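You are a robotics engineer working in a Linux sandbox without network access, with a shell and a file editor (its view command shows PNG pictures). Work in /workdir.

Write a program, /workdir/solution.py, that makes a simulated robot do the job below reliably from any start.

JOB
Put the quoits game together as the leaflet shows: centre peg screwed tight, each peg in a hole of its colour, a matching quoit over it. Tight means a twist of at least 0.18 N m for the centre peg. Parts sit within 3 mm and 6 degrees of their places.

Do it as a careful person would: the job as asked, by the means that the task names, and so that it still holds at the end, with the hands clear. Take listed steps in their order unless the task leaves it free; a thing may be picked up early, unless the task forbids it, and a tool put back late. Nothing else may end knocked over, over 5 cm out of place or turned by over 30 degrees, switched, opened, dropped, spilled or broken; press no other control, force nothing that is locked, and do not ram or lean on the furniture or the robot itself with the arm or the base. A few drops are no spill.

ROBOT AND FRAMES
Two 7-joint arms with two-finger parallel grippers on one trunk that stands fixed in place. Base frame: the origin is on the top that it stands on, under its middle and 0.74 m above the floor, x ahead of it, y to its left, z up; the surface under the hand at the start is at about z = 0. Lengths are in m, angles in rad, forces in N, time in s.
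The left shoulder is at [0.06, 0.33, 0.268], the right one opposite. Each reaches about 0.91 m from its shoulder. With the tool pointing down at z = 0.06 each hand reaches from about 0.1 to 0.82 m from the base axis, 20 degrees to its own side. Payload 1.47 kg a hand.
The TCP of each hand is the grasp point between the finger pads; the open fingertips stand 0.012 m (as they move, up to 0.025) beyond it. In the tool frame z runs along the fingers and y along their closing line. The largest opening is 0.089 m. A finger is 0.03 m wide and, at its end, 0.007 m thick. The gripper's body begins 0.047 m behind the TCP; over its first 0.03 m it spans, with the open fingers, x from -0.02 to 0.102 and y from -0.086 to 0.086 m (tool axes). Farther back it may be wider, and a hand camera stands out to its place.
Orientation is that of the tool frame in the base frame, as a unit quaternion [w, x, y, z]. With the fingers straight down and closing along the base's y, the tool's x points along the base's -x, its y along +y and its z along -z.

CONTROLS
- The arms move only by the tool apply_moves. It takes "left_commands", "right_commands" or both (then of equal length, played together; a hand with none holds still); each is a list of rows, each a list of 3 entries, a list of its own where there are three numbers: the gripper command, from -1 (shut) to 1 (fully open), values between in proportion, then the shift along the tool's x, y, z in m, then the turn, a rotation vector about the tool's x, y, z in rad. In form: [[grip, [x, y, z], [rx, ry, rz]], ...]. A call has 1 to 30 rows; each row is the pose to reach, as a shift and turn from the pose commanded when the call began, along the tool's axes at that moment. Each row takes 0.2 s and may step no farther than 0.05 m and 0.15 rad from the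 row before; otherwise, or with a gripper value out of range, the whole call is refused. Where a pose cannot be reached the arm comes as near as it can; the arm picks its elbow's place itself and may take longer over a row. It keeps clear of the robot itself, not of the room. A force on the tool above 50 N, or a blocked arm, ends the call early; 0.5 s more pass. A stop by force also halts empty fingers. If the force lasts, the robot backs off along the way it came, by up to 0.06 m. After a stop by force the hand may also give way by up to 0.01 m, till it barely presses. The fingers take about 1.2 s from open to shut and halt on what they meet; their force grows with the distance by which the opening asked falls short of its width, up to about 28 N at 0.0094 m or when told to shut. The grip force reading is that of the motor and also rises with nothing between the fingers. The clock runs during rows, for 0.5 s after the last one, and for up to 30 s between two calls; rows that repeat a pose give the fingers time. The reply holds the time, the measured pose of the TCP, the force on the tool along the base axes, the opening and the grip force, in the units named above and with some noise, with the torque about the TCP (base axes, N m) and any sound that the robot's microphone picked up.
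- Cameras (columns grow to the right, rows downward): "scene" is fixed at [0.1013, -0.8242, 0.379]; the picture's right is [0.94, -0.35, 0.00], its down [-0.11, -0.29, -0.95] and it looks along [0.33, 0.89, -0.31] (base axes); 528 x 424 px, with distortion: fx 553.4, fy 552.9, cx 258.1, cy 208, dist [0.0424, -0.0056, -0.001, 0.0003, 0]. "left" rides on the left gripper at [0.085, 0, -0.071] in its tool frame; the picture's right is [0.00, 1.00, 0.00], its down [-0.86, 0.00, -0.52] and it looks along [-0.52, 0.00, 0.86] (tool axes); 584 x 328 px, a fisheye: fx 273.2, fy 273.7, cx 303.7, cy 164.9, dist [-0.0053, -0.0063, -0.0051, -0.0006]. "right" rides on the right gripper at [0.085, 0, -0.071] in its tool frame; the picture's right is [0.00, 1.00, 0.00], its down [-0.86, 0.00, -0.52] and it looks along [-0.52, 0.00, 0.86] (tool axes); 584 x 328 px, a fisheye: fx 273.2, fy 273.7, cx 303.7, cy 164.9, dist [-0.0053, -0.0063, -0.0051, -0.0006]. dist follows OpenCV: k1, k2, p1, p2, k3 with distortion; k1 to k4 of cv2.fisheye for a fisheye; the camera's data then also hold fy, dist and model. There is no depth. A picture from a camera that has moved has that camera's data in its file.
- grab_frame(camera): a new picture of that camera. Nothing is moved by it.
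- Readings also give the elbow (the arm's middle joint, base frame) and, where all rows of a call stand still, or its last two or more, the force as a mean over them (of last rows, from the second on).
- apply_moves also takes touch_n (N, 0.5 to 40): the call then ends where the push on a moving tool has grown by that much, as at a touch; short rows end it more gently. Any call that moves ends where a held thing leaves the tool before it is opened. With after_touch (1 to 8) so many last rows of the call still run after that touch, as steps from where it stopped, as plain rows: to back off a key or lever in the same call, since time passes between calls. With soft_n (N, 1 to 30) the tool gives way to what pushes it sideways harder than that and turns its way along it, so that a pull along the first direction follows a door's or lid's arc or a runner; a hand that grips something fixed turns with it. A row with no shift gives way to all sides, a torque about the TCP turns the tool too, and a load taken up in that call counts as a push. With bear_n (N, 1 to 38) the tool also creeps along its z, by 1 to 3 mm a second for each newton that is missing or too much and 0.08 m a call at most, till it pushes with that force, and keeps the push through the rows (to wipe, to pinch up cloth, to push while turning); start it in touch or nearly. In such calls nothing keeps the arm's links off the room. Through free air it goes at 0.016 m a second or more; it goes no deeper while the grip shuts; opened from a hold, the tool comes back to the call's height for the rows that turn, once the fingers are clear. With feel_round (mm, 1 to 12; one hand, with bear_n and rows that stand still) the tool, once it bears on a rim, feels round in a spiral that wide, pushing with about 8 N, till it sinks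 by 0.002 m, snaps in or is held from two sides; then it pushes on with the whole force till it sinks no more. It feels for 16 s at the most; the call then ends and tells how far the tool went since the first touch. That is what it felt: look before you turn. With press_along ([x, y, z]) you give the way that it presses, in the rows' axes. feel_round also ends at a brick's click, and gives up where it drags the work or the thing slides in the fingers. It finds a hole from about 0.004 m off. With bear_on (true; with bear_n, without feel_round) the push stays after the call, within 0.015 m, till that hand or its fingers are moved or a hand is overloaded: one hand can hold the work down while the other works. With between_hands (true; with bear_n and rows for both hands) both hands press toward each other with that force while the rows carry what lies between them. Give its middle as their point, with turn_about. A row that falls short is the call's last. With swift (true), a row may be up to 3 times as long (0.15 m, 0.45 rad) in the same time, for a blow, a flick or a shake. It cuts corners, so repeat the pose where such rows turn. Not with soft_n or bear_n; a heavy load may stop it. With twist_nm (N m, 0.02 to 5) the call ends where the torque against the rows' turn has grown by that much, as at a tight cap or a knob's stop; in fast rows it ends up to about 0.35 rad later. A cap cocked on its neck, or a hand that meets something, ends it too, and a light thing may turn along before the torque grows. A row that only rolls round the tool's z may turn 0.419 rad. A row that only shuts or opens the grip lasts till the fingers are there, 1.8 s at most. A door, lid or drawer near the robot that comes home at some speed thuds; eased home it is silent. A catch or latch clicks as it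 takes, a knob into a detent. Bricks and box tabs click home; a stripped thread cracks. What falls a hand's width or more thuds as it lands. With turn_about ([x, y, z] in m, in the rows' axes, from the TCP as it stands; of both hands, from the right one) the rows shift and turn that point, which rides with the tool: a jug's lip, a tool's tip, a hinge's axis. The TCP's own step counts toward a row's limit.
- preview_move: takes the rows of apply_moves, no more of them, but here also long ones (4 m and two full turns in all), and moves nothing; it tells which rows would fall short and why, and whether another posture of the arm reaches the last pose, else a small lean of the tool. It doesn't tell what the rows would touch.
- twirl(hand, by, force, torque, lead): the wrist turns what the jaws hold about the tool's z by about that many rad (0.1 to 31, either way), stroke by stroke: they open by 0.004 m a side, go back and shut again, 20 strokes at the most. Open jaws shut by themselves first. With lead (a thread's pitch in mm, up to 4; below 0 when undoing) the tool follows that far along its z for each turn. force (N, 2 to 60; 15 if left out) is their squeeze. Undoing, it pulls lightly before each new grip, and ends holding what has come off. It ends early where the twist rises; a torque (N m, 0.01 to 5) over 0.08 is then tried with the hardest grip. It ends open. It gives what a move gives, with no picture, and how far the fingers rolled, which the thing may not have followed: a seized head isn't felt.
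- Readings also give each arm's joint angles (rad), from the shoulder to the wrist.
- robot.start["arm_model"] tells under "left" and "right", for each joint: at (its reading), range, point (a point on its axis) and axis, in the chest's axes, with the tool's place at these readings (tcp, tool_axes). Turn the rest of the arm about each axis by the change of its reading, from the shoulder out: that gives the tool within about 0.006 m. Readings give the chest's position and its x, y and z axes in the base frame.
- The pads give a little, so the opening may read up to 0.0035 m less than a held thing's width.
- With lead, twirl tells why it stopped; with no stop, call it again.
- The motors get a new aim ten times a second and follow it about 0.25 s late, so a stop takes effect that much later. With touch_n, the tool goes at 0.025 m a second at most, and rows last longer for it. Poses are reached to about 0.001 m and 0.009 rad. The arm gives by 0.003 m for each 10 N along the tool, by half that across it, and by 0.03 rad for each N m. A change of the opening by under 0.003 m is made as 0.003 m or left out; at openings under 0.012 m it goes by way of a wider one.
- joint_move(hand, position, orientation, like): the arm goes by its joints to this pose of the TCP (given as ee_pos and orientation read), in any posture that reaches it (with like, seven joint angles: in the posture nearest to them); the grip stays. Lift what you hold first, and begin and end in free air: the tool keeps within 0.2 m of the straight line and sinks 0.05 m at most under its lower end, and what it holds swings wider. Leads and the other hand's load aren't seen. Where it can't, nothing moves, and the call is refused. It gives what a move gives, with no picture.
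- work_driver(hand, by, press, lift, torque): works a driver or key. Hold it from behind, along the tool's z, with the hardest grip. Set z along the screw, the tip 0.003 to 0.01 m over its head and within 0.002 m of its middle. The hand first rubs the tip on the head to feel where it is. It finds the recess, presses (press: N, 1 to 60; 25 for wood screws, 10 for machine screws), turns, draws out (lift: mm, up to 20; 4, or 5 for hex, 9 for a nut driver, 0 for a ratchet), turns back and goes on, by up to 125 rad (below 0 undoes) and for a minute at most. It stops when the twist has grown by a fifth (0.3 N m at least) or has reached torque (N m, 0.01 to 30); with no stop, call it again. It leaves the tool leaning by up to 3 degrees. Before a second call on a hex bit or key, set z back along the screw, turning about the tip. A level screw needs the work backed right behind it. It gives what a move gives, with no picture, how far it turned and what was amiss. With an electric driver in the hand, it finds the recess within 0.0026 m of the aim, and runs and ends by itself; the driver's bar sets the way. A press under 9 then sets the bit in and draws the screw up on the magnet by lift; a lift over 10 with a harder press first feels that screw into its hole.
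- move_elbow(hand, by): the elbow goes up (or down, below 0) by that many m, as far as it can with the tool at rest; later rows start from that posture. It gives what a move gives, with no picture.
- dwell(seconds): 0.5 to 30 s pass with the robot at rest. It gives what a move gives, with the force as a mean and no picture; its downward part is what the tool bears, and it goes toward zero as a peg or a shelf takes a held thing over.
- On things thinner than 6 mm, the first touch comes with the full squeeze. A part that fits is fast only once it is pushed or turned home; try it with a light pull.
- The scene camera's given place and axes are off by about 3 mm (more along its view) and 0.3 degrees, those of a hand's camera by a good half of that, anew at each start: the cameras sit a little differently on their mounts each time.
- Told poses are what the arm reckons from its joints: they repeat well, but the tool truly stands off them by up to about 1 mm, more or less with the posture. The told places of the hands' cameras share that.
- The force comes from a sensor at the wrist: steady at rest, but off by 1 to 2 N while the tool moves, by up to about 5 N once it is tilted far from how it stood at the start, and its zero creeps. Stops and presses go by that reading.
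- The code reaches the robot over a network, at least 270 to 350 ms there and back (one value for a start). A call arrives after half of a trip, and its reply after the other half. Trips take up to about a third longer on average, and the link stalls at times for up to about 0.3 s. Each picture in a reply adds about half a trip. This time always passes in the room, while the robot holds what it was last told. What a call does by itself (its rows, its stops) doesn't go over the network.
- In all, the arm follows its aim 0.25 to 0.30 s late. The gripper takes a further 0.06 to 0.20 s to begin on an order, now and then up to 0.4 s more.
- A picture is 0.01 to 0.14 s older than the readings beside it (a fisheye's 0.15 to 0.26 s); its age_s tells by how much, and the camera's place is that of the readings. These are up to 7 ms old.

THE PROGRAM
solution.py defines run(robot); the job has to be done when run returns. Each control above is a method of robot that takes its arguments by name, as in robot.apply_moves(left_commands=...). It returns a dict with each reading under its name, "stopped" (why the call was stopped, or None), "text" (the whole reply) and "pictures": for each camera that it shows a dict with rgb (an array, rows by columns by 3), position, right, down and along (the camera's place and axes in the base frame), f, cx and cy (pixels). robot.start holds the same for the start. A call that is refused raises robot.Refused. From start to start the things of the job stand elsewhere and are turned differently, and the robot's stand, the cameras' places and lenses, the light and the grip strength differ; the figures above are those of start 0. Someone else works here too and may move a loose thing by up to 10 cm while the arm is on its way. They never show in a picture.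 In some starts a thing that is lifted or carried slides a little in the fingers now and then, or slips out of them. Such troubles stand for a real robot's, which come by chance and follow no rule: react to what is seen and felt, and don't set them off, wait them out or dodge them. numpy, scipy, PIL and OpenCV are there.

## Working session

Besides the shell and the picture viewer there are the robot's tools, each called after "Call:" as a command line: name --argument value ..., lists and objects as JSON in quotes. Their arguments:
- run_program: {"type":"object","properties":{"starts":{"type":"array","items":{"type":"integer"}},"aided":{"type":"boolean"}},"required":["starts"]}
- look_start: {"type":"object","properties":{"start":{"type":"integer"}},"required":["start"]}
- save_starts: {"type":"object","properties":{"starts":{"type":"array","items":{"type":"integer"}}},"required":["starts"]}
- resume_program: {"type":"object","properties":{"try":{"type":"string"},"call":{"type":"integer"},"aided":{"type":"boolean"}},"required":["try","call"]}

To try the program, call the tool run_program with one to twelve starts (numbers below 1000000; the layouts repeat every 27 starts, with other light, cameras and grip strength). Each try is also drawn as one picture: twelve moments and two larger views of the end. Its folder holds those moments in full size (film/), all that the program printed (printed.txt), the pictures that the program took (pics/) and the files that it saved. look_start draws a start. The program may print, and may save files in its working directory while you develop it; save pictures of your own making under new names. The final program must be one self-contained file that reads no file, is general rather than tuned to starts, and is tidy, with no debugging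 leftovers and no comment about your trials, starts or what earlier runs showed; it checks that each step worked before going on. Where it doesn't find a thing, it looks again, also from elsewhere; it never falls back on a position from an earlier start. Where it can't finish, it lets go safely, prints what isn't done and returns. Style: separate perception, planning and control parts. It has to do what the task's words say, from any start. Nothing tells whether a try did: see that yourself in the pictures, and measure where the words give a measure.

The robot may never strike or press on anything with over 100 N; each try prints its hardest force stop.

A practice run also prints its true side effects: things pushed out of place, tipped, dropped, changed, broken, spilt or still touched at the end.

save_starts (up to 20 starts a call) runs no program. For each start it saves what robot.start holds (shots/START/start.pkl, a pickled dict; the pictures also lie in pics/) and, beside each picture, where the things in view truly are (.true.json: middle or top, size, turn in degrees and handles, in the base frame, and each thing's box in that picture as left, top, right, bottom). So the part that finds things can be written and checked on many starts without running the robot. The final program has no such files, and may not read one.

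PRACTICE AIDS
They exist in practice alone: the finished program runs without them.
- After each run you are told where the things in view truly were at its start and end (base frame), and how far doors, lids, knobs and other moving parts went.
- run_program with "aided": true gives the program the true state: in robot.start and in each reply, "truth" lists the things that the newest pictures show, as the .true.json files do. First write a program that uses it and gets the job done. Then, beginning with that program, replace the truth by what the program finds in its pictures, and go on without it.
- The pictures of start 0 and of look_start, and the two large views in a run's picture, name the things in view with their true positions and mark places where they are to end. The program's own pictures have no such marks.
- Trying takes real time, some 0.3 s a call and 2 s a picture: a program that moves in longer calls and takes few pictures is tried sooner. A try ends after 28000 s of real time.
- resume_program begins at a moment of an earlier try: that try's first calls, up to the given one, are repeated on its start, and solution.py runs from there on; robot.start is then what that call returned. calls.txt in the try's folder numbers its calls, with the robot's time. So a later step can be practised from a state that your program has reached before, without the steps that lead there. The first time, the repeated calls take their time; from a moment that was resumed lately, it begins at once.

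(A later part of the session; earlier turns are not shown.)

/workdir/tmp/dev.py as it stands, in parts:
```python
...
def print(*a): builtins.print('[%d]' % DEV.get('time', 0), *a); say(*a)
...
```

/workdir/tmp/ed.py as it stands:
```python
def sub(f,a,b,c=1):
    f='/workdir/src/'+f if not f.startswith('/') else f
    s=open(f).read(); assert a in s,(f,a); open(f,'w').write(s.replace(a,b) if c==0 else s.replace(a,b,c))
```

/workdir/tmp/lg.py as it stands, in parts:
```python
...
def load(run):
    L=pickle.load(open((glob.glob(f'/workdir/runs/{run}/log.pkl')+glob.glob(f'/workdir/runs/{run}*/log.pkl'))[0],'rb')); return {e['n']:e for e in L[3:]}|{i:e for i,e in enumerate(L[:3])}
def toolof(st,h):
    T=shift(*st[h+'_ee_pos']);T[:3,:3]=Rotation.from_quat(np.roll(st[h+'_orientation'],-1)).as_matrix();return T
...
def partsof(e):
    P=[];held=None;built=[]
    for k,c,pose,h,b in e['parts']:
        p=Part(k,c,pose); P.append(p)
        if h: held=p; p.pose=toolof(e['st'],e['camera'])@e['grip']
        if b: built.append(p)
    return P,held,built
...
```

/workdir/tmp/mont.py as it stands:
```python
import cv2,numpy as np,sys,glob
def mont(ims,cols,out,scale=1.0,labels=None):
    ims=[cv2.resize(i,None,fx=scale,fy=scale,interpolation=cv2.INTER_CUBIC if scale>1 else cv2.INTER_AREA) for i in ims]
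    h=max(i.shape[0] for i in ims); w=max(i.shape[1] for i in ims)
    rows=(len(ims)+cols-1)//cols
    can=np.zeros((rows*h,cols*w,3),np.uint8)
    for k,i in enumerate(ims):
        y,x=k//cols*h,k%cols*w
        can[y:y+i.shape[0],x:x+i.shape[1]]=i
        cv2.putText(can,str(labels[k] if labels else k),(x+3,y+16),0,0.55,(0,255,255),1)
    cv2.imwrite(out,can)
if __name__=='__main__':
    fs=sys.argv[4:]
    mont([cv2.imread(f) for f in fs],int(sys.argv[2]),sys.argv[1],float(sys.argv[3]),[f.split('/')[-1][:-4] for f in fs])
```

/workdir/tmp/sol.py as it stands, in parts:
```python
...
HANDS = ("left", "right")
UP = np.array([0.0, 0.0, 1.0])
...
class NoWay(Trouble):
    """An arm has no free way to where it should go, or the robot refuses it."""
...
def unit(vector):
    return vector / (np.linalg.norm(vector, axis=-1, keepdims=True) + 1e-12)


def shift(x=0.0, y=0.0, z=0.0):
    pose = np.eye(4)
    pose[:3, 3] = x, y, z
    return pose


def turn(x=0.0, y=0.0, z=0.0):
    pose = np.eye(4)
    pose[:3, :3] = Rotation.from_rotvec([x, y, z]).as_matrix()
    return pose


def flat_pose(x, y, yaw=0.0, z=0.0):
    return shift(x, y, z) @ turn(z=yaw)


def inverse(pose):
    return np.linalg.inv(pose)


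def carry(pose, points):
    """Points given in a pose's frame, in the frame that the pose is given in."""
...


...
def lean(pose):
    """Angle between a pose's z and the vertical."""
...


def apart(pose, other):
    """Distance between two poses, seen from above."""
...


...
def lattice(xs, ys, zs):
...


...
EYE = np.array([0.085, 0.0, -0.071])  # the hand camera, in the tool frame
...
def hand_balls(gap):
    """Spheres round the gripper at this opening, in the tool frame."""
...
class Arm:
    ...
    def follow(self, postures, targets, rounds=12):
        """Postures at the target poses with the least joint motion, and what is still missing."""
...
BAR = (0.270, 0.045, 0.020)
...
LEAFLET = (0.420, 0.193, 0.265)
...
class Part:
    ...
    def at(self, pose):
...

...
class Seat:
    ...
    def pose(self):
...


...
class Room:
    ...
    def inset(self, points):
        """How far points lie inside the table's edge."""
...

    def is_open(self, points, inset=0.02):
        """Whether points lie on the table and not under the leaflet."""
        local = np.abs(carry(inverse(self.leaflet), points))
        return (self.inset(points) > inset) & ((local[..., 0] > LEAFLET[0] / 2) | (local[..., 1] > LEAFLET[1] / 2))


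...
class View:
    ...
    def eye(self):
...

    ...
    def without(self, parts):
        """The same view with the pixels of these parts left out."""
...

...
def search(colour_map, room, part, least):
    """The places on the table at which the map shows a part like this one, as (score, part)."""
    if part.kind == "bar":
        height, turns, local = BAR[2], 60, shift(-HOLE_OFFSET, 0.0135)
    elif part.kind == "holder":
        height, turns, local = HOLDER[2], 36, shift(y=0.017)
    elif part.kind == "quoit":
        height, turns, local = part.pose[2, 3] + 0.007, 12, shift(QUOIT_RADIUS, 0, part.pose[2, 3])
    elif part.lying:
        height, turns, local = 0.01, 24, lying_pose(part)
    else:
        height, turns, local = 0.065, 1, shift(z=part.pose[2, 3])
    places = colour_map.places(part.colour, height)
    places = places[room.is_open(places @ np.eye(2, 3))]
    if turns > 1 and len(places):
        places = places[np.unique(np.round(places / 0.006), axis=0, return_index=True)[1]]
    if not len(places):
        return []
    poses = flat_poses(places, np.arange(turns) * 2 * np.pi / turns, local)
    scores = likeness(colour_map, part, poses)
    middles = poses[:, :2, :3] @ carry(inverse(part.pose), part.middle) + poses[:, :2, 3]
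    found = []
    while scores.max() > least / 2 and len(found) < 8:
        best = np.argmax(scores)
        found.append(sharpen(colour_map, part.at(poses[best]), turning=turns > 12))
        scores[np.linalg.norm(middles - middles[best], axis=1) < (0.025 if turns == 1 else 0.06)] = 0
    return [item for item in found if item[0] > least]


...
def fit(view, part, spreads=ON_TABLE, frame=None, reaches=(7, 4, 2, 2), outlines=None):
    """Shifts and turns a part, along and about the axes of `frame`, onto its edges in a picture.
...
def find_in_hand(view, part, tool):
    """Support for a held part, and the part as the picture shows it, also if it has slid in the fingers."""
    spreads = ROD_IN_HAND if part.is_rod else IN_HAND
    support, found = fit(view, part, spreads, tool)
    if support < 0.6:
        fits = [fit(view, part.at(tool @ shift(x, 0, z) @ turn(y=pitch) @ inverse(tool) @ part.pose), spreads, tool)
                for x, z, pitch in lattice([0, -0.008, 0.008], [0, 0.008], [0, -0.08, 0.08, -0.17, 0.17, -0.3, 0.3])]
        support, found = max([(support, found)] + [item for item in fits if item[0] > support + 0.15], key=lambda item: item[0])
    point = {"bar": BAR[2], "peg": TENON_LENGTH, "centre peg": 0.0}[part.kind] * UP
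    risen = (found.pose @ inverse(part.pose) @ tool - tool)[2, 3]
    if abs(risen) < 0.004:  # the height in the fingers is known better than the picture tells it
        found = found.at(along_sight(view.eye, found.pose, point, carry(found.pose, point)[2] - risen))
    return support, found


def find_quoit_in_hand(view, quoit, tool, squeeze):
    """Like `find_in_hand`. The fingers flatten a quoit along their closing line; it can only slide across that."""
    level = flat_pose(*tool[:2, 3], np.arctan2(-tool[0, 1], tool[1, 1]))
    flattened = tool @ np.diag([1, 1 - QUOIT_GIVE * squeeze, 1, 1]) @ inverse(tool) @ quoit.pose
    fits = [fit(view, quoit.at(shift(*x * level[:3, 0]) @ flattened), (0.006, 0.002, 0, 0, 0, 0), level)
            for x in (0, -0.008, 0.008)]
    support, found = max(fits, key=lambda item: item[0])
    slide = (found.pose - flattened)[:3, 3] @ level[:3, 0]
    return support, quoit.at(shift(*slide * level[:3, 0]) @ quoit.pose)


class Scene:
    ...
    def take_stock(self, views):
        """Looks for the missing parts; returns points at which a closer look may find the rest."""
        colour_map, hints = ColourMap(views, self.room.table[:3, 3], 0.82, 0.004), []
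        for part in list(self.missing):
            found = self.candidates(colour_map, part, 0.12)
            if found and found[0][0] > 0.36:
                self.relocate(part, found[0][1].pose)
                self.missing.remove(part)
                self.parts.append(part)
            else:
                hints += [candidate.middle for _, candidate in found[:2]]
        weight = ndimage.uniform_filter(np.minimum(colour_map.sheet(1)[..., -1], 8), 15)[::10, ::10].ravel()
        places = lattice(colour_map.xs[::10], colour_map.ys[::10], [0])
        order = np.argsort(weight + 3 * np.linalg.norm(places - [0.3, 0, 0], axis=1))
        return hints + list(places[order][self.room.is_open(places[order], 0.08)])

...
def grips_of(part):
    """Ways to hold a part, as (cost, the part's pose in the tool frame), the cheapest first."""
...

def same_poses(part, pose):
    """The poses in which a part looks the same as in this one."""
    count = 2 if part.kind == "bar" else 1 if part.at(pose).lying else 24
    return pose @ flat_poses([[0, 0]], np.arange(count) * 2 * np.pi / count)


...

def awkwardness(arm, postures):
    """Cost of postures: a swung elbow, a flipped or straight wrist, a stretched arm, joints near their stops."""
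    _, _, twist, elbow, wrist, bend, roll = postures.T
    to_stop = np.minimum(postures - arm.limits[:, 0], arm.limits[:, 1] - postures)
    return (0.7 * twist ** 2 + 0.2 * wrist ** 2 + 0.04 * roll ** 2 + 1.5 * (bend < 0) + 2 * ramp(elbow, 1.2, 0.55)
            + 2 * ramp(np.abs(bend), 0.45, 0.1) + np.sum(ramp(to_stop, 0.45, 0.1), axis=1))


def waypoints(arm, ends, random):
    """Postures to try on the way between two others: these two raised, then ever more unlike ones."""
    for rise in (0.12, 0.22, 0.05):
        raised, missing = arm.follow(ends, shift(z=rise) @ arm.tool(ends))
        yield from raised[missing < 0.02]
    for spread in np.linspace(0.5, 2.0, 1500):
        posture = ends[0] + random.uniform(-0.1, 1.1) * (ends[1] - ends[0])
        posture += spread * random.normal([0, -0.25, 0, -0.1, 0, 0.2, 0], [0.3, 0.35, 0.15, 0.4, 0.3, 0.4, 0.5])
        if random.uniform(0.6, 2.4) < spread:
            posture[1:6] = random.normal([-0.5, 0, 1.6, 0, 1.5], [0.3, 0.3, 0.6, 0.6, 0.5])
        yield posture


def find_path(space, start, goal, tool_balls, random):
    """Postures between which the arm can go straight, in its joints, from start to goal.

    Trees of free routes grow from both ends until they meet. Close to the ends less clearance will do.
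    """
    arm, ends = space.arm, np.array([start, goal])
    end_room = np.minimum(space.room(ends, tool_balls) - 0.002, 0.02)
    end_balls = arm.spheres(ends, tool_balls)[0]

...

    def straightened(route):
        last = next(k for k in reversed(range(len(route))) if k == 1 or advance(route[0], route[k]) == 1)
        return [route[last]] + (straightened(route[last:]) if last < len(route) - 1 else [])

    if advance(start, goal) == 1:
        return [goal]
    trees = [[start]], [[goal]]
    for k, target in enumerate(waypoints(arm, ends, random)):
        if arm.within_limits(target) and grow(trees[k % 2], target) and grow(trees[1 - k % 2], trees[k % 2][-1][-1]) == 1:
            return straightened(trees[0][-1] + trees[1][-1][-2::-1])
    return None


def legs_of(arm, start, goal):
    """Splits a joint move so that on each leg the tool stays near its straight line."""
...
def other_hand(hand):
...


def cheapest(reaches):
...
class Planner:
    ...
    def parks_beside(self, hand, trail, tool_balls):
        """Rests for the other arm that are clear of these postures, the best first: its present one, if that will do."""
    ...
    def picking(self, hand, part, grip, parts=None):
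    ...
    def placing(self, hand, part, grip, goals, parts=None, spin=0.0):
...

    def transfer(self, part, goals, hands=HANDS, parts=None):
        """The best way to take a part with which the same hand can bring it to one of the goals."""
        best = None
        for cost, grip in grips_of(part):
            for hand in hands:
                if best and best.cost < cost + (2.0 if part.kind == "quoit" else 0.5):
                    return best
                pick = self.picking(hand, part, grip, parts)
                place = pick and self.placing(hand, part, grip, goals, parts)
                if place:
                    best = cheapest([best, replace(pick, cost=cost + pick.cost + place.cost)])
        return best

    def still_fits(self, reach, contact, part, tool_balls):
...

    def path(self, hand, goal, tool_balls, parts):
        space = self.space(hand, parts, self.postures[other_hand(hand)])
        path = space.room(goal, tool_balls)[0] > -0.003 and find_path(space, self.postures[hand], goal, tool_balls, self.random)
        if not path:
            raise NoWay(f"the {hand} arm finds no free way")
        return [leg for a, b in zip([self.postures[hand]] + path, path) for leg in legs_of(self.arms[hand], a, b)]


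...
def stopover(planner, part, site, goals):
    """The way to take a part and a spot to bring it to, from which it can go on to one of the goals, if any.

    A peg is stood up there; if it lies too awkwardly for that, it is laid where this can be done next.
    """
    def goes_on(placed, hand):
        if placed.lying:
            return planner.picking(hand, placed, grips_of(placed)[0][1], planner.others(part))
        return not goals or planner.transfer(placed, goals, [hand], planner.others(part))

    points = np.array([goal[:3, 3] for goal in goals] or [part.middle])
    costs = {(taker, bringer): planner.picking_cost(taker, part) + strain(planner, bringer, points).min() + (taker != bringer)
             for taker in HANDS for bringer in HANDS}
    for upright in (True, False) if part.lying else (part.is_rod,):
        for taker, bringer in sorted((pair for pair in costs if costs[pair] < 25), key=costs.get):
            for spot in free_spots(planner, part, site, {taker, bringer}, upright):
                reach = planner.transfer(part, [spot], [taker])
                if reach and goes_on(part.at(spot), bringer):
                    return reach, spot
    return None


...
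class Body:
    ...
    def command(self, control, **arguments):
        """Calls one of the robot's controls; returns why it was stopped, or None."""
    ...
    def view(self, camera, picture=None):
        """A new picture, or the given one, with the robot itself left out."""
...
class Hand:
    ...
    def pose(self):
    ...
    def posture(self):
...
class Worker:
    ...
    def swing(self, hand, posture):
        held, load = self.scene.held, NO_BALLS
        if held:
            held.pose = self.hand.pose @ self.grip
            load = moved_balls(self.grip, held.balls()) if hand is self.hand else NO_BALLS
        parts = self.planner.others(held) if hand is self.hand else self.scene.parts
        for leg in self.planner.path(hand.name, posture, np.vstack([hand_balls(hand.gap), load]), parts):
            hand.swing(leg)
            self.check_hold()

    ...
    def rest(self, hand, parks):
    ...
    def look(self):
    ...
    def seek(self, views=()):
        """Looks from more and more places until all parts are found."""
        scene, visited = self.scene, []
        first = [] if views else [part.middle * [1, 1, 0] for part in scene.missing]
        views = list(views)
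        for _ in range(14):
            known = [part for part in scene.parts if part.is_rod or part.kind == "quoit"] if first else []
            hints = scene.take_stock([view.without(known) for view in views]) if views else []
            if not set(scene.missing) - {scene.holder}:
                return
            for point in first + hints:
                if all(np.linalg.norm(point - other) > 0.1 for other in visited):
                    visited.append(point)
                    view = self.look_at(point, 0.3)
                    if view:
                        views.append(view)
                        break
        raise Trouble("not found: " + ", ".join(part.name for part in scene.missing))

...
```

```bash
cd /workdir/tmp; cat > q1.py <<'E'
from lg import *
import re
rows=[]
for run in sorted(sum([glob.glob(f'/workdir/runs/{a}*/log.pkl') for a in sys.argv[1:]],[])):
    name=run.split('/')[-2]; L=load(name); ns=sorted(L)
    for n in ns[3:-1]:
        e=L[n]; P,held,built=partsof(e)
        if not held or held.kind!='quoit' or held.pose[2,3]>0.026 or held.pose[2,3]<0.015: continue
        e2=L[n+1]; P2,h2,b2=partsof(e2)
        if h2: continue
        tool=toolof(e['st'],e['camera']); level=flat_pose(0,0,np.arctan2(-tool[0,1],tool[1,1]))[:3,:3]
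        def near(T,key,p):
            c=[np.array(t['centre']) for t in T if key in t['name'] and 'holder' not in t['name']]
            return min(c,key=lambda c:np.linalg.norm((c-p)[:2])) if c else None
        q1=near(e['truth'],'quoit',held.middle); p1=near(e['truth'],'peg',held.middle)
        q2=near(e2['truth'],'quoit',held.middle); p2=near(e2['truth'],'peg',held.middle)
        if any(v is None for v in (q1,p1,q2,p2)) or np.linalg.norm((q2-p2)[:2])>.02: continue
        xdir=unit(tool[:3,0]*[1,1,0]); ydir=unit((held.middle-tool[:3,3])*[1,1,0]); ydir=unit(ydir-xdir*(ydir@xdir))
        B=np.array([xdir,ydir]); side=np.sign(ydir@tool[:3,1])
        seat=min([p for p in built if p.kind=='peg'],key=lambda p:apart(p.pose,held.pose)).pose[:3,3]
        r=np.r_[B@(q2-p2),B@(q2-q1),B@(held.pose[:3,3]-q2),B@(seat-p1),B@(held.pose[:3,3]-seat)]*1000
        rows.append(r)
        print(name[4:],n,e['camera'][0],'s%+d'%side,'tilt %2.0f'%np.degrees(np.pi-lean(tool)),'gap %.1f F %.0f'%(1000*e['st'][e['camera']+'_finger_gap'],e['st'][e['camera']+'_grip_force']),'true off',r[:2].round(1),'|%.1f|'%np.hypot(*r[:2]),'on release',r[2:4].round(1),'qerr',r[4:6].round(1),'serr',r[6:8].round(1),'aim',r[8:].round(1))
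rows=np.array(rows); print(len(rows),'mean',rows.mean(0).round(2),'\nstd',rows.std(0).round(2))
E
python3 q1.py 016
```

```text
start27 54 r s+1 tilt 50 gap 12.4 F 26 true off [-0.2 -1. ] |1.0| on release [0. 0.] qerr [0.5 1.2] serr [0.3 0.6] aim [ 0.  -0.3]
start27 59 r s-1 tilt 50 gap 12.1 F 26 true off [ 1. -0.] |1.0| on release [0. 0.] qerr [ 0.9 -0.9] serr [ 1.3 -1.3] aim [0.6 0.4]
start27 64 r s+1 tilt 50 gap 12.4 F 26 true off [-0.  1.] |1.0| on release [0. 0.] qerr [-2.  0.] serr [-2.3  0.9] aim [0.3 0.1]
start27 71 r s-1 tilt 50 gap 13.3 F 26 true off [-1.  -0.2] |1.0| on release [1.  0.2] qerr [-0.8 -1.3] serr [-1.6 -2.1] aim [-0.2  0.5]
start30 50 r s-1 tilt 50 gap 14.4 F 19 true off [-0.  -1.4] |1.4| on release [ 0.7 -0.7] qerr [1.4 0.6] serr [ 1.1 -0.7] aim [ 0.3 -0.2]
start30 55 r s-1 tilt 50 gap 14.4 F 20 true off [-0.7  1.2] |1.4| on release [0.3 1. ] qerr [ 1.3 -0.9] serr [1.4 0.2] aim [-0.8  0.2]
start30 61 r s+1 tilt 50 gap 13.5 F 20 true off [-0.5  1.9] |2.0| on release [-0.3  1. ] qerr [ 0.8 -1. ] serr [1.  0.4] aim [-0.7  0.5]
start30 66 r s-1 tilt 50 gap 13.2 F 20 true off [0. 0.] |0.0| on release [0. 0.] qerr [ 0.7 -0.1] serr [ 1.2 -0.1] aim [-0.4  0. ]
start31 55 r s+1 tilt 50 gap 13.3 F 28 true off [-1.  -0.3] |1.0| on release [ 0.3 -1. ] qerr [0.4 0.5] serr [-0.8 -0.2] aim [0.2 0.5]
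start31 60 r s-1 tilt 50 gap 14.0 F 27 true off [-0.9  0.5] |1.0| on release [0. 0.] qerr [ 1.5 -0.8] serr [ 1. -0.] aim [-0.3 -0.3]
start31 68 r s-1 tilt 50 gap 13.0 F 28 true off [-1.4  1.4] |2.0| on release [-0.7  0.7] qerr [ 2.8 -0.6] serr [0.7 0.4] aim [0.6 0.4]
start31 73 r s-1 tilt 50 gap 14.0 F 28 true off [0.3 1. ] |1.0| on release [0.3 1. ] qerr [ 1.  -1.3] serr [1.3 0.8] aim [ 0.2 -0.2]
start32 59 l s+1 tilt 50 gap 14.4 F 21 true off [0. 0.] |0.0| on release [ 0.8 -0.5] qerr [-1.6  0.1] serr [-0.9  0.8] aim [-0.1  0.2]
start32 64 l s+1 tilt 50 gap 14.4 F 21 true off [0.8 1.2] |1.4| on release [-0.2  1. ] qerr [-1.4 -1.1] serr [-0.6  1.4] aim [-0.2 -0.4]
start32 70 l s+1 tilt 50 gap 13.2 F 21 true off [0.4 1.3] |1.4| on release [0.9 0.5] qerr [ 0.6 -0.6] serr [0.8 1.4] aim [ 0.3 -0.7]
start32 80 l s-1 tilt 50 gap 12.5 F 21 true off [ 0.1 -2.8] |2.8| on release [0. 0.] qerr [0.4 1. ] serr [ 1.  -1.1] aim [-0.5 -0.7]
start32 88 l s-1 tilt 50 gap 14.4 F 21 true off [ 1.1 -1.7] |2.0| on release [0. 0.] qerr [ 0.3 -0.4] serr [ 1.  -1.4] aim [ 0.3 -0.6]
start35 61 r s-1 tilt 50 gap 12.3 F 28 true off [0.  1.4] |1.4| on release [0.7 0.7] qerr [-1.3 -0.9] serr [-1.3  0.6] aim [-0.  -0.1]
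start35 66 r s-1 tilt 50 gap 14.1 F 28 true off [-0.4  1.4] |1.4| on release [-0.9  0.5] qerr [-0.1 -1.4] serr [-0.7  0.1] aim [ 0.2 -0.1]
start35 72 l s+1 tilt 51 gap 14.1 F 28 true off [-0.7  1.2] |1.4| on release [0. 0.] qerr [-0.5 -1.1] serr [-0.6 -0.3] aim [-0.6  0.5]
start35 77 l s-1 tilt 50 gap 13.1 F 28 true off [0.4 1.4] |1.4| on release [0. 0.] qerr [-1.4 -0.3] serr [-1.3  0.4] aim [0.3 0.7]
start35 88 l s-1 tilt 50 gap 14.1 F 27 true off [0.5 2.2] |2.2| on release [0. 0.] qerr [-2.3 -0.7] serr [-2.2  1.9] aim [ 0.4 -0.4]
start35 97 r s+1 tilt 50 gap 13.1 F 28 true off [-1.4 -1.4] |2.0| on release [-0.7 -0.7] qerr [-1.   0.5] serr [-2.1 -1.1] aim [-0.3  0.2]
start35 107 l s+1 tilt 50 gap 14.1 F 28 true off [-1.   1.7] |2.0| on release [0. 0.] qerr [-0.9 -0.2] serr [-2.2  1.8] aim [ 0.3 -0.3]
start37 63 r s-1 tilt 50 gap 14.4 F 28 true off [-0.9  0.5] |1.0| on release [0. 0.] qerr [1.1 0.1] serr [0.1 1.6] aim [ 0.2 -0.9]
start37 73 r s+1 tilt 50 gap 12.8 F 28 true off [-1. -0.] |1.0| on release [-1. -0.] qerr [1.4 0. ] serr [0.3 0.1] aim [ 0.  -0.1]
start37 96 r s-1 tilt 51 gap 14.0 F 28 true off [-2.2  0.1] |2.2| on release [0. 0.] qerr [2.2 0.2] serr [-0.1  0.5] aim [ 0.  -0.3]
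start38 54 r s-1 tilt 50 gap 12.0 F 28 true off [-0.1 -2. ] |2.0| on release [0. 0.] qerr [1.3 0. ] serr [ 1.3 -2.1] aim [-0.1  0.1]
start38 61 l s-1 tilt 50 gap 12.0 F 28 true off [ 1.4 -1.8] |2.2| on release [0. 0.] qerr [-1.   0.4] serr [ 0.4 -0.8] aim [ 0.  -0.5]
start38 70 r s+1 tilt 50 gap 13.2 F 28 true off [1.7 1.1] |2.0| on release [0.9 0.5] qerr [-0.6 -1.1] serr [ 0.1 -0. ] aim [1. 0.]
start38 76 r s-1 tilt 50 gap 12.0 F 28 true off [-1.  -0.9] |1.4| on release [0. 0.] qerr [ 1.7 -0. ] serr [ 0.5 -1.2] aim [0.1 0.2]
start40 83 l s+1 tilt 50 gap 13.7 F 28 true off [-2.2  0.2] |2.2| on release [-0.9 -0.4] qerr [1.8 0.6] serr [-1.4  2. ] aim [ 0.6 -0.2]
start41 53 l s-1 tilt 50 gap 12.3 F 28 true off [ 1.9 -1.1] |2.2| on release [0.8 0.5] qerr [-1.8 -0. ] serr [-0.1 -1.1] aim [ 0.3 -0.1]
start41 59 l s+1 tilt 50 gap 12.0 F 28 true off [0.1 1.4] |1.4| on release [0. 0.] qerr [-0.9 -0.8] serr [-1.1  1.2] aim [-0.5  0.1]
start41 64 l s+1 tilt 50 gap 12.3 F 28 true off [0.5 0.8] |1.0| on release [-0.8  0.5] qerr [-0.1 -0.3] serr [-0.1  0.6] aim [ 0.5 -0.1]
start41 69 l s-1 tilt 50 gap 12.0 F 28 true off [ 0. -1.] |1.0| on release [0. 0.] qerr [-0.4 -0.5] serr [-0.1 -1.2] aim [-0.3 -0.4]
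start42 52 l s+1 tilt 50 gap 14.0 F 22 true off [0. 0.] |0.0| on release [0. 0.] qerr [ 2.1 -0.3] serr [ 1.7 -0.7] aim [0.3 0.4]
start42 57 l s-1 tilt 50 gap 12.5 F 22 true off [1.4 0.3] |1.4| on release [0. 0.] qerr [0.8 0. ] serr [ 2.4 -0.4] aim [-0.2  0.8]
start42 62 l s+1 tilt 50 gap 14.0 F 21 true off [-1.  1.] |1.4| on release [-1. -0.] qerr [ 1.8 -0.5] serr [1.2 0.5] aim [-0.4  0. ]
start42 67 l s+1 tilt 50 gap 14.0 F 22 true off [0.3 1.4] |1.4| on release [0. 0.] qerr [ 1.6 -0.2] serr [1.4 0.5] aim [0.5 0.6]
start43 54 l s+1 tilt 50 gap 13.1 F 28 true off [0. 1.] |1.0| on release [0. 0.] qerr [ 0.2 -0.2] serr [-0.7  0.2] aim [0.9 0.6]
start43 60 l s-1 tilt 50 gap 13.1 F 28 true off [0. 0.] |0.0| on release [0. 0.] qerr [-0.4  0.1] serr [-0.6  0. ] aim [0.2 0. ]
start43 66 l s+1 tilt 50 gap 13.6 F 28 true off [-0.9  0.5] |1.0| on release [0. 0.] qerr [ 1.2 -0.3] serr [-0.1  0.6] aim [ 0.4 -0.5]
start43 71 l s-1 tilt 50 gap 14.0 F 28 true off [-1.5  1.7] |2.2| on release [0.7 1.2] qerr [-0.5 -1.3] serr [-0.9  0.3] aim [-0.9 -0.9]
44 mean [-0.18  0.3   0.02  0.14  0.24 -0.31 -0.01  0.09  0.06 -0.03] 
std [0.94 1.18 0.5  0.46 1.25 0.63 1.17 1.01 0.43 0.42]
```

```bash
cd /workdir; cat tmp/kin.py; cat tmp/ed.py; sed -n '/1132/,$p' runs/016_start37/diag.txt | grep -v "track\|seat True\|seated" | cut -c1-150 | head -50
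```

```text
# kinematic dry run of the whole job with perfect perception
import os; os.environ['OMP_NUM_THREADS']='1'; os.environ['OPENBLAS_NUM_THREADS']='1'
import sys,pickle,time,json,glob,traceback; sys.path.insert(0,'/workdir/tmp'); os.chdir('/workdir')
import sol; from sol import *
from layouts import truth
np.set_printoptions(suppress=True, linewidth=200, legacy='1.25')
def tpart(t):
    n=t['name'];c=np.array(t['centre']);yaw=np.radians(t['yaw'])
    if 'bar' in n: return Part('bar','red' if 'lower' in n else 'blue',flat_pose(c[0],c[1],yaw))
    if 'quoit' in n: return Part('quoit',n.split()[0],shift(c[0],c[1]))
    if 'holder' in n: return Part('holder','brown',flat_pose(c[0],c[1],yaw))
    if n=='leaflet': return None
    p=Part('centre peg','yellow',shift()) if 'centre' in n else Part('peg',n.split()[0],shift())
    return p.at(lying_pose(p,c[0],c[1],yaw) if t['tilt']>60 else shift(c[0],c[1],c[2]-p.rod[1]/2))
def setup(k):
    st=pickle.load(open(f'shots/{k}/start.pkl','rb')); T=truth(k)
    parts=[p for p in map(tpart,T) if p]
    if not any(p.kind=='holder' for p in parts):
        P=np.array([p.middle for p in parts if p.kind=='peg']); d=P[0]-P[1]; parts.append(Part('holder','brown',flat_pose(*P.mean(0)[:2],np.arctan2(d[1],d[0]))))
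    rooms=pickle.load(open('tmp/rooms.pkl','rb')) if os.path.exists('tmp/rooms.pkl') else {}
    if k in rooms: room=Room(*rooms[k])
    else:
        t=[t for t in T if t['name']=='leaflet'][0]; yaw=np.radians(t['yaw'])
        if np.array([-np.sin(yaw),np.cos(yaw)])@(np.array(t['centre'][:2])-np.mean([p.middle[:2] for p in parts],0))<0: yaw+=np.pi
        leaf=flat_pose(*t['centre'][:2],yaw); ty=np.round(yaw/(np.pi/4))*np.pi/4
        room=Room(flat_pose(*t['centre'][:2],ty)@shift(0,.11-.407),np.array([.62,.407]),leaf)
    return st,room,parts
class Fake:
    class Refused(Exception): pass
    def __init__(s,st):
        s.start=st; s.arms={h:Arm(st,h) for h in HANDS}; s.q={h:np.array(st[h+'_joint angles']) for h in HANDS}; s.gap={h:FULL_GAP for h in HANDS}; s.job=None; s.legs=0; s.travel=0; s.strokes=0; s.worst=1
    def reply(s,stopped=None):
        r={'stopped':stopped}
        for h in HANDS:
            T=s.arms[h].tool(s.q[h])[0]
            r.update({h+'_ee_pos':T[:3,3],h+'_orientation':np.roll(Rotation.from_matrix(T[:3,:3]).as_quat(),1),h+'_joint angles':s.q[h].copy(),h+'_finger_gap':s.gap[h],h+'_grip_force':25,h+'_moment':[0,0,0]})
        return r
    def joint_move(s,hand,position,orientation,like):
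        s.legs+=1; s.travel+=np.abs(np.array(like)-s.q[hand]).max(); s.q[hand]=np.array(like); return s.reply()
    def apply_moves(s,**k):
        stopped=None
        for h in HANDS:
            rows=k.get(h+'_commands')
            if not rows: continue
            T0=s.arms[h].tool(s.q[h])[0]; w=s.job and s.job.worker
            g=rows[-1][0]; s.gap[h]=(g+1)/2*FULL_GAP if g>-1 else s.closing
            for _,d,r in rows:
                T=T0@shift(*d)@turn(*r)
                if w and s.job.scene.held and 'touch_n' in k and T[2,3]<T0[2,3]:
                    z=(T@w.grip)[2,3]
                    if z<s.floor: T=shift(z=s.floor-z)@T; stopped='touch'
                (q,),miss=s.arms[h].follow(s.q[h],T); s.q[h]=q
                if miss[0]>.002: print('   !! row falls short',h,miss.round(3)); break
                if stopped: break
            if w:
                if not s.arms[h].within_limits(s.q[h],0): print('   !! limit',h,s.q[h].round(2))
                room=w.planner.space(h,[],s.q[other_hand(h)]).room(s.q[h],hand_balls(s.gap[h]))[0]
                if room<-.003: print('   !! room',h,room.round(3))
            if 'twist_nm' in k and w: s.strokes+=1; stopped='twist' if s.strokes>2 else None
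        return s.reply(stopped)
class FV:
    def __init__(s,eye): s.eye=eye
V='-v' in sys.argv
def dry(k,jitter=None):
    st,room,parts=setup(k); R=Fake(st)
    def survey(body):
        sc=Scene(room); body.look_round()
        for p in parts:
            q=[q for q in sc.missing if (q.kind,q.colour)==(p.kind,p.colour)]
            if q: q[0].pose=p.pose; sc.missing.remove(q[0]); sc.parts.append(q[0])
        return sc,[]
    sol.survey=survey; sol.in_plain_view=lambda v,p:True
    Body.view=lambda s,c,p=None:FV(carry(s.hands[c].pose,EYE))
    Scene.track=lambda s,v,w=None:list(s.parts); Scene.sees_seat=lambda s,v,seat:True; Scene.measure_seat=lambda s,v,seat:True
    def mg(s,v): s.scene.held.pose=s.hand.pose@s.grip; return True
    Worker.measure_grip=mg; Worker.tighten=lambda s:.28
    def confirm(s,seat,v): seat.part.pose=seat.pose; return True
    Worker.confirm=confirm
    log=[]
    def take(s,p,r): R.closing=WIDTH[p.kind]; log.append(''.join(w[0] for w in p.name.split())+':'+r.hand[0]+'%.0f'%np.degrees(np.pi-lean(r.contact))); V and print(log[-1],p.middle.round(3)); return O['take'](s,p,r)
    def bring(s,seats): R.floor=seats[0].pose[2,3]+.004*(seats[0].name=='centre peg' and bool(seats[0].bar)); log[-1]+='*'*(not seats[0].bar); return O['bring'](s,seats)
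    def screw(s): R.closing=.026; return O['screw_tight'](s)
    Worker.take,Worker.bring,Worker.screw_tight=take,bring,screw
    t=time.process_time(); job=Job(R); R.job=job
    if job.scene.missing and set(job.scene.missing)-{job.scene.holder}: print(k,'incomplete truth',[p.name for p in job.scene.missing]); return
    job.work()
    try: job.withdraw()
    except Trouble as e: print('withdraw',e)
    print(k,'cpu %.0f legs %d travel %.0f'%(time.process_time()-t,R.legs,R.travel),'parks',[len(job.planner.parks[h]) for h in HANDS],'site',None if job.site is None else job.site[:2,3].round(2),' '.join(log),'UNDONE '+str(job.undone()) if job.undone() else 'ok',flush=True)
O={n:getattr(Worker,n) for n in ('take','bring','screw_tight')}
if __name__=='__main__':
    for k in [int(a) for a in sys.argv[1:] if a!='-v']:
        try: dry(k)
        except Exception: print(k,traceback.format_exc())
def sub(f,a,b,c=1):
    f='/workdir/src/'+f if not f.startswith('/') else f
    s=open(f).read(); assert a in s,(f,a); open(f,'w').write(s.replace(a,b) if c==0 else s.replace(a,b,c))
[1132 p107 c543] Trouble: not seen in place: red peg
[1132 p107 c543]  LOOK AT [ 0.18 -0.18  0.  ]
[1140 p107 c546]    JM off [-0.31  0.    0.31 -0.   -0.01  0.    0.01] [ 0.05  0.01 -0.02  1.6   0.1   1.02 -0.21]
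[1145 p108 c549]   stock 1 missing ['red peg']
[1145 p108 c549]  LOOK AT [0.26 0.02 0.  ]
[1156 p109 c553]   stock 2 missing []
[1156 p109 c553] SHIFT red peg
[1156 p109 c553] TAKE red peg right cost 0.8 at [0.076 0.137 0.009] tilt 45 q [ 1.2  0.5 -0.   1.8  0.6  1.5 -2.5]
[1174 p110 c561]   took True 0.018 27.9
[1174 p110 c561]  BRING [[0.3, 0.1]]
[1182 p111 c564]   in hand 0.66 d [-0.8, 0.5, 0.8] rot [-0.0, -0.0, 0.0] origin moved [-0.8, 0.5, 0.8] [0.5,-1.4,1.7]
[1184 p111 c565]   q [ 1.3  0.8  0.   1.2 -0.4  1.9 -0.5]
[1191 p111 c567]    touch True [-0.2, 0.2, 1.6] F [0.2, -0.6, 0.6]
[1191 p111 c567]   let go at [299.8, 100.2, 0.0] F [0.2, -0.6, 0.6]
[1194 p112 c570] TAKE red peg left cost 0.7 at [0.302 0.094 0.048] tilt 0 q [ 0.8 -0.4  0.   2.6  0.   1.  -0. ]
[1222 p113 c581]   took True 0.0176 28.3
[1222 p113 c581]  BRING [[0.178, -0.177]]
[1229 p114 c585]   in hand 0.83 d [0.6, 0.3, -0.0] rot [0.0, 0.0, 0.0] origin moved [0.6, 0.3, -0.0] [-0.5,1.1,0.5]
[1231 p114 c586]   q [1.3 0.2 0.  1.9 0.  1.  0. ]
[1245 p115 c592]    touch True [-0.3, -0.4, 0.0] F [-0.1, 0.2, -0.2]
[1246 p115 c593]    press True [-0.3, -0.5, 0.0]
[1246 p115 c593]   let go at [177.5, -177.0, 5.0] F [-0.3, 0.2, -0.2]
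[1251 p116 c596] VERIFY 11
[1251 p116 c596]  LOOK AT [ 0.18 -0.03  0.02]
[1254 p117 c598]  LOOK AT [ 0.33 -0.18  0.02]
[1258 p118 c600]  LOOK AT [ 0.34 -0.03  0.02]
[1260 p119 c602]  LOOK AT [ 0.18 -0.18  0.02]
[1264 p120 c604]  LOOK AT [ 0.33 -0.18  0.01]
[1267 p121 c606]  LOOK AT [ 0.33 -0.18  0.01]
[1277 p122 c612]  LOOK AT [ 0.33 -0.18  0.01]
[1282 p123 c615] Trouble: not seen in place: blue peg
[1282 p123 c615] CAPPED
[1282 p123 c615] END
```

```bash
cd /workdir/tmp; cat > e1.py <<'E'
from ed import sub
# A: grips with which the upper bar can be fitted
sub('60_plan.py','''def same_poses(part, pose):''','''def shows_fit(part, grip):
    """Whether the camera looks steeply enough on the upper bar's hole to bring it over the stud."""
    return part.name != "upper bar" or unit(carry(inverse(grip), EYE) - BAR[2] * UP)[2] > 0.5


def same_poses(part, pose):''')
sub('60_plan.py','''    def transfer(self, part, goals, hands=HANDS, parts=None):
        """The best way to take a part with which the same hand can bring it to one of the goals."""
        best = None
        for cost, grip in grips_of(part):
            for hand in hands:
                if best and best.cost < cost + (2.0 if part.kind == "quoit" else 0.5):
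                    return best
                pick = self.picking(hand, part, grip, parts)
                place = pick and self.placing(hand, part, grip, goals, parts)
                if place:
                    best = cheapest([best, replace(pick, cost=cost + pick.cost + place.cost)])
        return best
''','''    def transfer(self, part, goals, hands=HANDS, parts=None, fitting=True):
        """The best way to take a part with which the same hand can bring it to one of the goals."""
        best = None
        for cost, grip in grips_of(part):
            for hand in hands if shows_fit(part, grip) or not fitting else ():
                if best and best.cost < cost + (2.0 if part.kind == "quoit" else 0.5):
                    return best
                pick = self.picking(hand, part, grip, parts)
                place = pick and self.placing(hand, part, grip, goals, parts)
                if place:
                    trail = self.whole_trail(pick, place)
                    best = cheapest([best, replace(pick, cost=cost + pick.cost + place.cost, trail=trail)])
        return best

    def whole_trail(self, pick, place):
        """As much of a transfer as the other arm can keep clear of in one rest."""
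        both = np.vstack([pick.trail, place.trail])
        for trail in (np.vstack([both, np.linspace(pick.posture, place.posture, 7)]), both):
            if self.parks_beside(pick.hand, trail, pick.tool_balls):
                return trail
        return pick.trail
''')
sub('70_site.py','reach = planner.transfer(part, [spot], [taker])','reach = planner.transfer(part, [spot], [taker], fitting=False)')
# H: carry over the open table
sub('20_parts.py','''    def is_open(self, points, inset=0.02):
        """Whether points lie on the table and not under the leaflet."""
        local = np.abs(carry(inverse(self.leaflet), points))
        return (self.inset(points) > inset) & ((local[..., 0] > LEAFLET[0] / 2) | (local[..., 1] > LEAFLET[1] / 2))
''','''    def openness(self, points, inset=0.02):
        """How far points lie off the leaflet and within an inset from the table's edge, seen from above."""
        local = np.abs(carry(inverse(self.leaflet), points))[..., :2]
        return np.minimum(self.inset(points) - inset, np.max(local - np.divide(LEAFLET[:2], 2), axis=-1))
''')
sub('40_search.py','places = places[room.is_open(places @ np.eye(2, 3))]','places = places[room.openness(places @ np.eye(2, 3)) > 0]')
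sub('60_plan.py','''def awkwardness(arm, postures):''','''class CarryingSpace(Space):
    """A space in which the hand also keeps low and over the open table, where a thing that slips can be picked up."""

    def __init__(self, space, table):
        super().__init__(space.arm, space.solids, space.spheres)
        self.table = table

    def room(self, postures, tool_balls):
        points = self.arm.tool(postures)[:, :3, 3]
        return np.min([super().room(postures, tool_balls), self.table.openness(points, 0.08), 0.32 - points[:, 2]], axis=0)


def awkwardness(arm, postures):''')
sub('60_plan.py','''def waypoints(arm, ends, random):
    """Postures to try on the way between two others: these two raised, then ever more unlike ones."""
    for rise in (0.12, 0.22, 0.05):
        raised, missing = arm.follow(ends, shift(z=rise) @ arm.tool(ends))
        yield from raised[missing < 0.02]
    for spread in np.linspace(0.5, 2.0, 1500):''','''def waypoints(arm, ends, random, count):
    """Postures to try on the way between two others: these two raised or drawn in, then ever more unlike ones."""
    poses = arm.tool(ends)
    for rise, draw in ((0.05, 0), (0.12, 0), (0.05, 0.3), (0.22, 0)):
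        moved = poses.copy()
        moved[:, :3, 3] += rise * UP + draw * (arm.shoulder - poses[:, :3, 3]) * [1, 1, 0]
        postures, missing = arm.follow(ends, moved)
        yield from postures[missing < 0.02]
    for spread in np.linspace(0.5, 2.0, count):''')
sub('60_plan.py','def find_path(space, start, goal, tool_balls, random):','def find_path(space, start, goal, tool_balls, random, tries):')
sub('60_plan.py','enumerate(waypoints(arm, ends, random)):','enumerate(waypoints(arm, ends, random, tries)):')
sub('60_plan.py','''    def path(self, hand, goal, tool_balls, parts):
        space = self.space(hand, parts, self.postures[other_hand(hand)])
        path = space.room(goal, tool_balls)[0] > -0.003 and find_path(space, self.postures[hand], goal, tool_balls, self.random)
        if not path:
            raise NoWay(f"the {hand} arm finds no free way")
        return [leg for a, b in zip([self.postures[hand]] + path, path) for leg in legs_of(self.arms[hand], a, b)]''',
'''    def path(self, hand, goal, gap, load, parts):
        """The legs of a free way to a posture."""
        start, tool_balls = self.postures[hand], np.vstack([hand_balls(gap), load])
        free = self.space(hand, parts, self.postures[other_hand(hand)])
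        searches = [(CarryingSpace(free, self.room), 300)] * bool(len(load)) + [(free, 1500)]
        for space, tries in searches if free.room(goal, tool_balls)[0] > -0.003 else ():
            path = find_path(space, start, goal, tool_balls, self.random, tries)
            if path:
                return [leg for a, b in zip([start] + path, path) for leg in legs_of(self.arms[hand], a, b)]
        raise NoWay(f"the {hand} arm finds no free way")''')
sub('85_work.py','self.planner.path(hand.name, posture, np.vstack([hand_balls(hand.gap), load]), parts)','self.planner.path(hand.name, posture, hand.gap, load, parts)')
# E: seek
sub('55_scene.py','''        order = np.argsort(weight + 3 * np.linalg.norm(places - [0.3, 0, 0], axis=1))
        return hints + list(places[order][self.room.is_open(places[order], 0.08)])''',
'''        last_seen = [part.middle * [1, 1, 0] for part in self.missing if part is not self.holder] or [np.zeros(3)]
        places = places[np.argsort(weight + 12 * np.linalg.norm(places[:, None] - last_seen, axis=-1).min(axis=1))]
        return hints + list(places[self.room.openness(places, 0.03) > 0.03])''')
sub('85_work.py','''        scene, visited = self.scene, []
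        first = [] if views else [part.middle * [1, 1, 0] for part in scene.missing]
        views = list(views)
        for _ in range(14):
            known = [part for part in scene.parts if part.is_rod or part.kind == "quoit"] if first else []
            hints = scene.take_stock([view.without(known) for view in views]) if views else []
            if not set(scene.missing) - {scene.holder}:
                return
            for point in first + hints:''','''        scene, visited = self.scene, []
        first = [] if views else [part.middle * [1, 1, 0] for part in scene.missing]
        if not views:
            self.body.command("dwell", seconds=2.0)  # what has fallen has to come to rest
        views = list(views) or [self.look()]
        for _ in range(14):
            known = [part for part in scene.parts if part.is_rod or part.kind == "quoit"] if first else []
            hints = scene.take_stock([view.without(known) for view in views])
            if not set(scene.missing) - {scene.holder}:
                return
            for point in first + hints:''')
# B: pivoted bars
sub('55_scene.py','''        fits = [fit(view, part.at(tool @ shift(x, 0, z) @ turn(y=pitch) @ inverse(tool) @ part.pose), spreads, tool)
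                for x, z, pitch in lattice([0, -0.008, 0.008], [0, 0.008], [0, -0.08, 0.08, -0.17, 0.17, -0.3, 0.3])]''',
'''        pitches = np.array([0.08, 0.17, 0.3] + [0.42, 0.55, 0.7] * (part.kind == "bar"))
        fits = [fit(view, part.at(tool @ shift(x, 0, z) @ turn(y=pitch) @ inverse(tool) @ part.pose), spreads, tool)
                for x, z, pitch in lattice([0, -0.008, 0.008], [0, 0.008], np.r_[0, pitches, -pitches])]''')
sub('55_scene.py','''    support, found = max(fits, key=lambda item: item[0])
    slide =''','''    support, found = max(fits[:1] + [item for item in fits if item[0] > fits[0][0] + 0.1], key=lambda item: item[0])
    slide =''')
E
python3 e1.py; cd ..; ./build.sh; cd tmp; python3 - <<'E'
from sol import *
b=Part('bar','blue',np.eye(4))
for c,g in grips_of(b):
    e=carry(inverse(g),EYE)-BAR[2]*UP; print(round(c,1),e.round(3),np.degrees(np.arcsin(unit(e)[2])).round(),shows_fit(b,g))
E
grep -h -A4 "TAKE upper bar" ../runs/016*/diag.txt | grep "TAKE\|in hand" | cut -c1-170
```

```text
0 [0.04  0.    0.076] 62.0 True
0.4 [0.006 0.    0.107] 87.0 True
0.6 [-0.13   0.     0.076] 30.0 True
0.8 [0.062 0.    0.044] 35.0 True
1.0 [-0.096  0.     0.107] 48.0 True
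1.2 [-0.03   0.     0.119] 76.0 True
1.4 [-0.152  0.     0.044] 16.0 False
1.5 [0.015 0.    0.076] 79.0 True
1.8 [-0.06   0.     0.119] 63.0 True
1.9 [-0.019  0.     0.107] 80.0 True
2.1 [-0.155  0.     0.076] 26.0 False
2.3 [0.037 0.    0.044] 50.0 True
2.5 [-0.121  0.     0.107] 42.0 True
2.7 [-0.055  0.     0.119] 65.0 True
2.9 [-0.177  0.     0.044] 14.0 False
3.3 [-0.085  0.     0.119] 54.0 True
[  64 p11 c25] TAKE upper bar right cost 2.7 at [0.404 0.348 0.01 ] tilt 0 q [ 1.1  0.9  0.   1.  -0.   1.3 -0.1]
[  92 p13 c39]   in hand 0.90 d [-0.1, 1.1, -0.0] rot [0.3, 0.5, 0.0] origin moved [0.1, 1.0, -0.6] [-0.1,-1.7,-0.7]y-0.5t0/0.6
[  68 p11 c28] TAKE upper bar left cost 4.5 at [0.166 0.289 0.01 ] tilt 22 q [ 1.  -0.7  0.   2.9 -0.2  1.3 -0.4]
[  97 p13 c42]   in hand 0.46 d [-15.5, 0.1, -2.2] rot [1.4, 17.2, -0.6] origin moved [2.9, -0.8, 11.8] [-12.7,7.1,21.6]y0.5t28/17.3
[  84 p11 c29] TAKE upper bar right cost 3.0 at [ 0.199 -0.12   0.01 ] tilt 22 q [ 1.  -0.5  0.   2.8 -0.2  1.2 -0.4]
[ 110 p13 c40]   in hand 0.91 d [2.0, -0.0, -0.8] rot [0.1, -0.2, 0.1] origin moved [2.0, -0.0, -0.6] [-0.0,-0.7,0.3]y-0.2
[  77 p11 c27] TAKE upper bar right cost 1.9 at [0.19  0.264 0.01 ] tilt 0 q [ 1.3  0.4  0.   1.8 -0.   0.9 -0.4]
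[ 116 p13 c44]   in hand 0.94 d [0.8, -0.3, -0.0] rot [-0.0, -0.3, -0.2] origin moved [0.6, -0.4, 0.3] [-0.3,-0.7,-0.2]y0.4
[  67 p11 c28] TAKE upper bar left cost 2.2 at [0.398 0.423 0.01 ] tilt 0 q [-0.4 -0.2 -0.   2.5 -0.   0.8 -2.1]
[  87 p12 c34] TAKE upper bar left cost 2.4 at [0.398 0.425 0.01 ] tilt 0 q [-0.2 -0.3  0.   2.7 -0.   0.8  1.2]
[  93 p13 c37] TAKE upper bar left cost 2.3 at [0.345 0.499 0.01 ] tilt 22 q [-0.6 -0.2 -0.   2.5  0.3  1.1  0.6]
[ 111 p15 c46]   in hand 0.79 d [-1.8, 0.8, 0.7] rot [0.2, -0.2, 0.2] origin moved [-1.8, 0.8, 0.9] [-3.8,0.6,0.3]y-0.3t0/0.6
[  66 p12 c30] TAKE upper bar left cost 3.6 at [-0.052 -0.135  0.01 ] tilt 0 q [ 1.3  0.3  0.4  2.  -0.1  0.9 -2.1]
[  92 p14 c43]   in hand 0.90 d [1.9, 0.7, -0.0] rot [-0.4, -0.3, 0.3] origin moved [1.7, 1.1, 0.2] [-1.9,-0.0,-1.3]y-0.6
[  76 p12 c32] TAKE upper bar left cost 2.3 at [0.358 0.602 0.01 ] tilt 22 q [-0.8  0.1 -0.   2.2  0.1  1.2  0.3]
[  85 p14 c41] TAKE upper bar left cost 2.0 at [ 0.265 -0.131  0.01 ] tilt 0 q [ 1.2  0.2 -0.   2.1  0.   0.9  1.4]
[ 111 p16 c53]   in hand 0.97 d [-0.1, 1.1, -0.0] rot [-0.2, -0.2, -0.2] origin moved [-0.2, 1.0, 0.2] [0.9,-1.0,0.5]y0.5
[ 115 p13 c48] TAKE upper bar left cost 4.4 at [0.093 0.483 0.01 ] tilt 22 q [-0.8 -0.6  0.   2.8 -0.2  1.2 -0.5]
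[ 139 p15 c59]   in hand 0.46 d [-5.2, 1.7, 2.1] rot [0.2, 2.8, 0.1] origin moved [-2.5, 1.4, 4.7] [0.1,-5.4,-0.3]y-0.3t3/2.9
[  90 p12 c32] TAKE upper bar left cost 5.9 at [0.1   0.462 0.01 ] tilt 40 q [-1.9 -0.6 -0.3  2.9  0.2  1.4 -2.6]
[ 113 p14 c43]   in hand 0.90 d [-0.2, 1.9, -0.1] rot [0.2, -0.0, -0.1] origin moved [-0.2, 1.7, -0.1] [-2.2,0.4,0.3]y0.2
[  72 p11 c29] TAKE upper bar left cost 4.2 at [-0.084  0.381  0.01 ] tilt 22 q [-2.4 -0.7  0.3  2.9 -0.1  1.2  2.4]
[  98 p13 c40]   in hand 0.76 d [-1.1, -0.6, -0.5] rot [0.1, 0.1, 0.1] origin moved [-1.0, -0.6, -0.6] [-0.4,-1.3,0.1]y-0.3
[   8 p8 c9] TAKE upper bar right cost 1.7 at [0.374 0.166 0.01 ] tilt 0 q [ 1.   0.3  0.   1.9 -0.   0.9 -0. ]
[  48 p10 c19]   in hand 0.94 d [0.0, -1.0, -0.0] rot [0.2, -0.3, 0.3] origin moved [-0.1, -0.9, 0.3] [-1.0,-0.4,-0.4]y-0.3
[  98 p14 c43] TAKE upper bar left cost 2.8 at [ 0.15  -0.025  0.01 ] tilt 0 q [ 1.3 -0.1 -0.   2.4 -0.   0.8 -0.2]
[ 132 p16 c58]   in hand 0.85 d [-1.4, -0.1, 0.0] rot [-0.1, 0.5, 0.7] origin moved [-1.1, -0.6, 0.4] [-0.2,2.6,-0.7]y0.3
```

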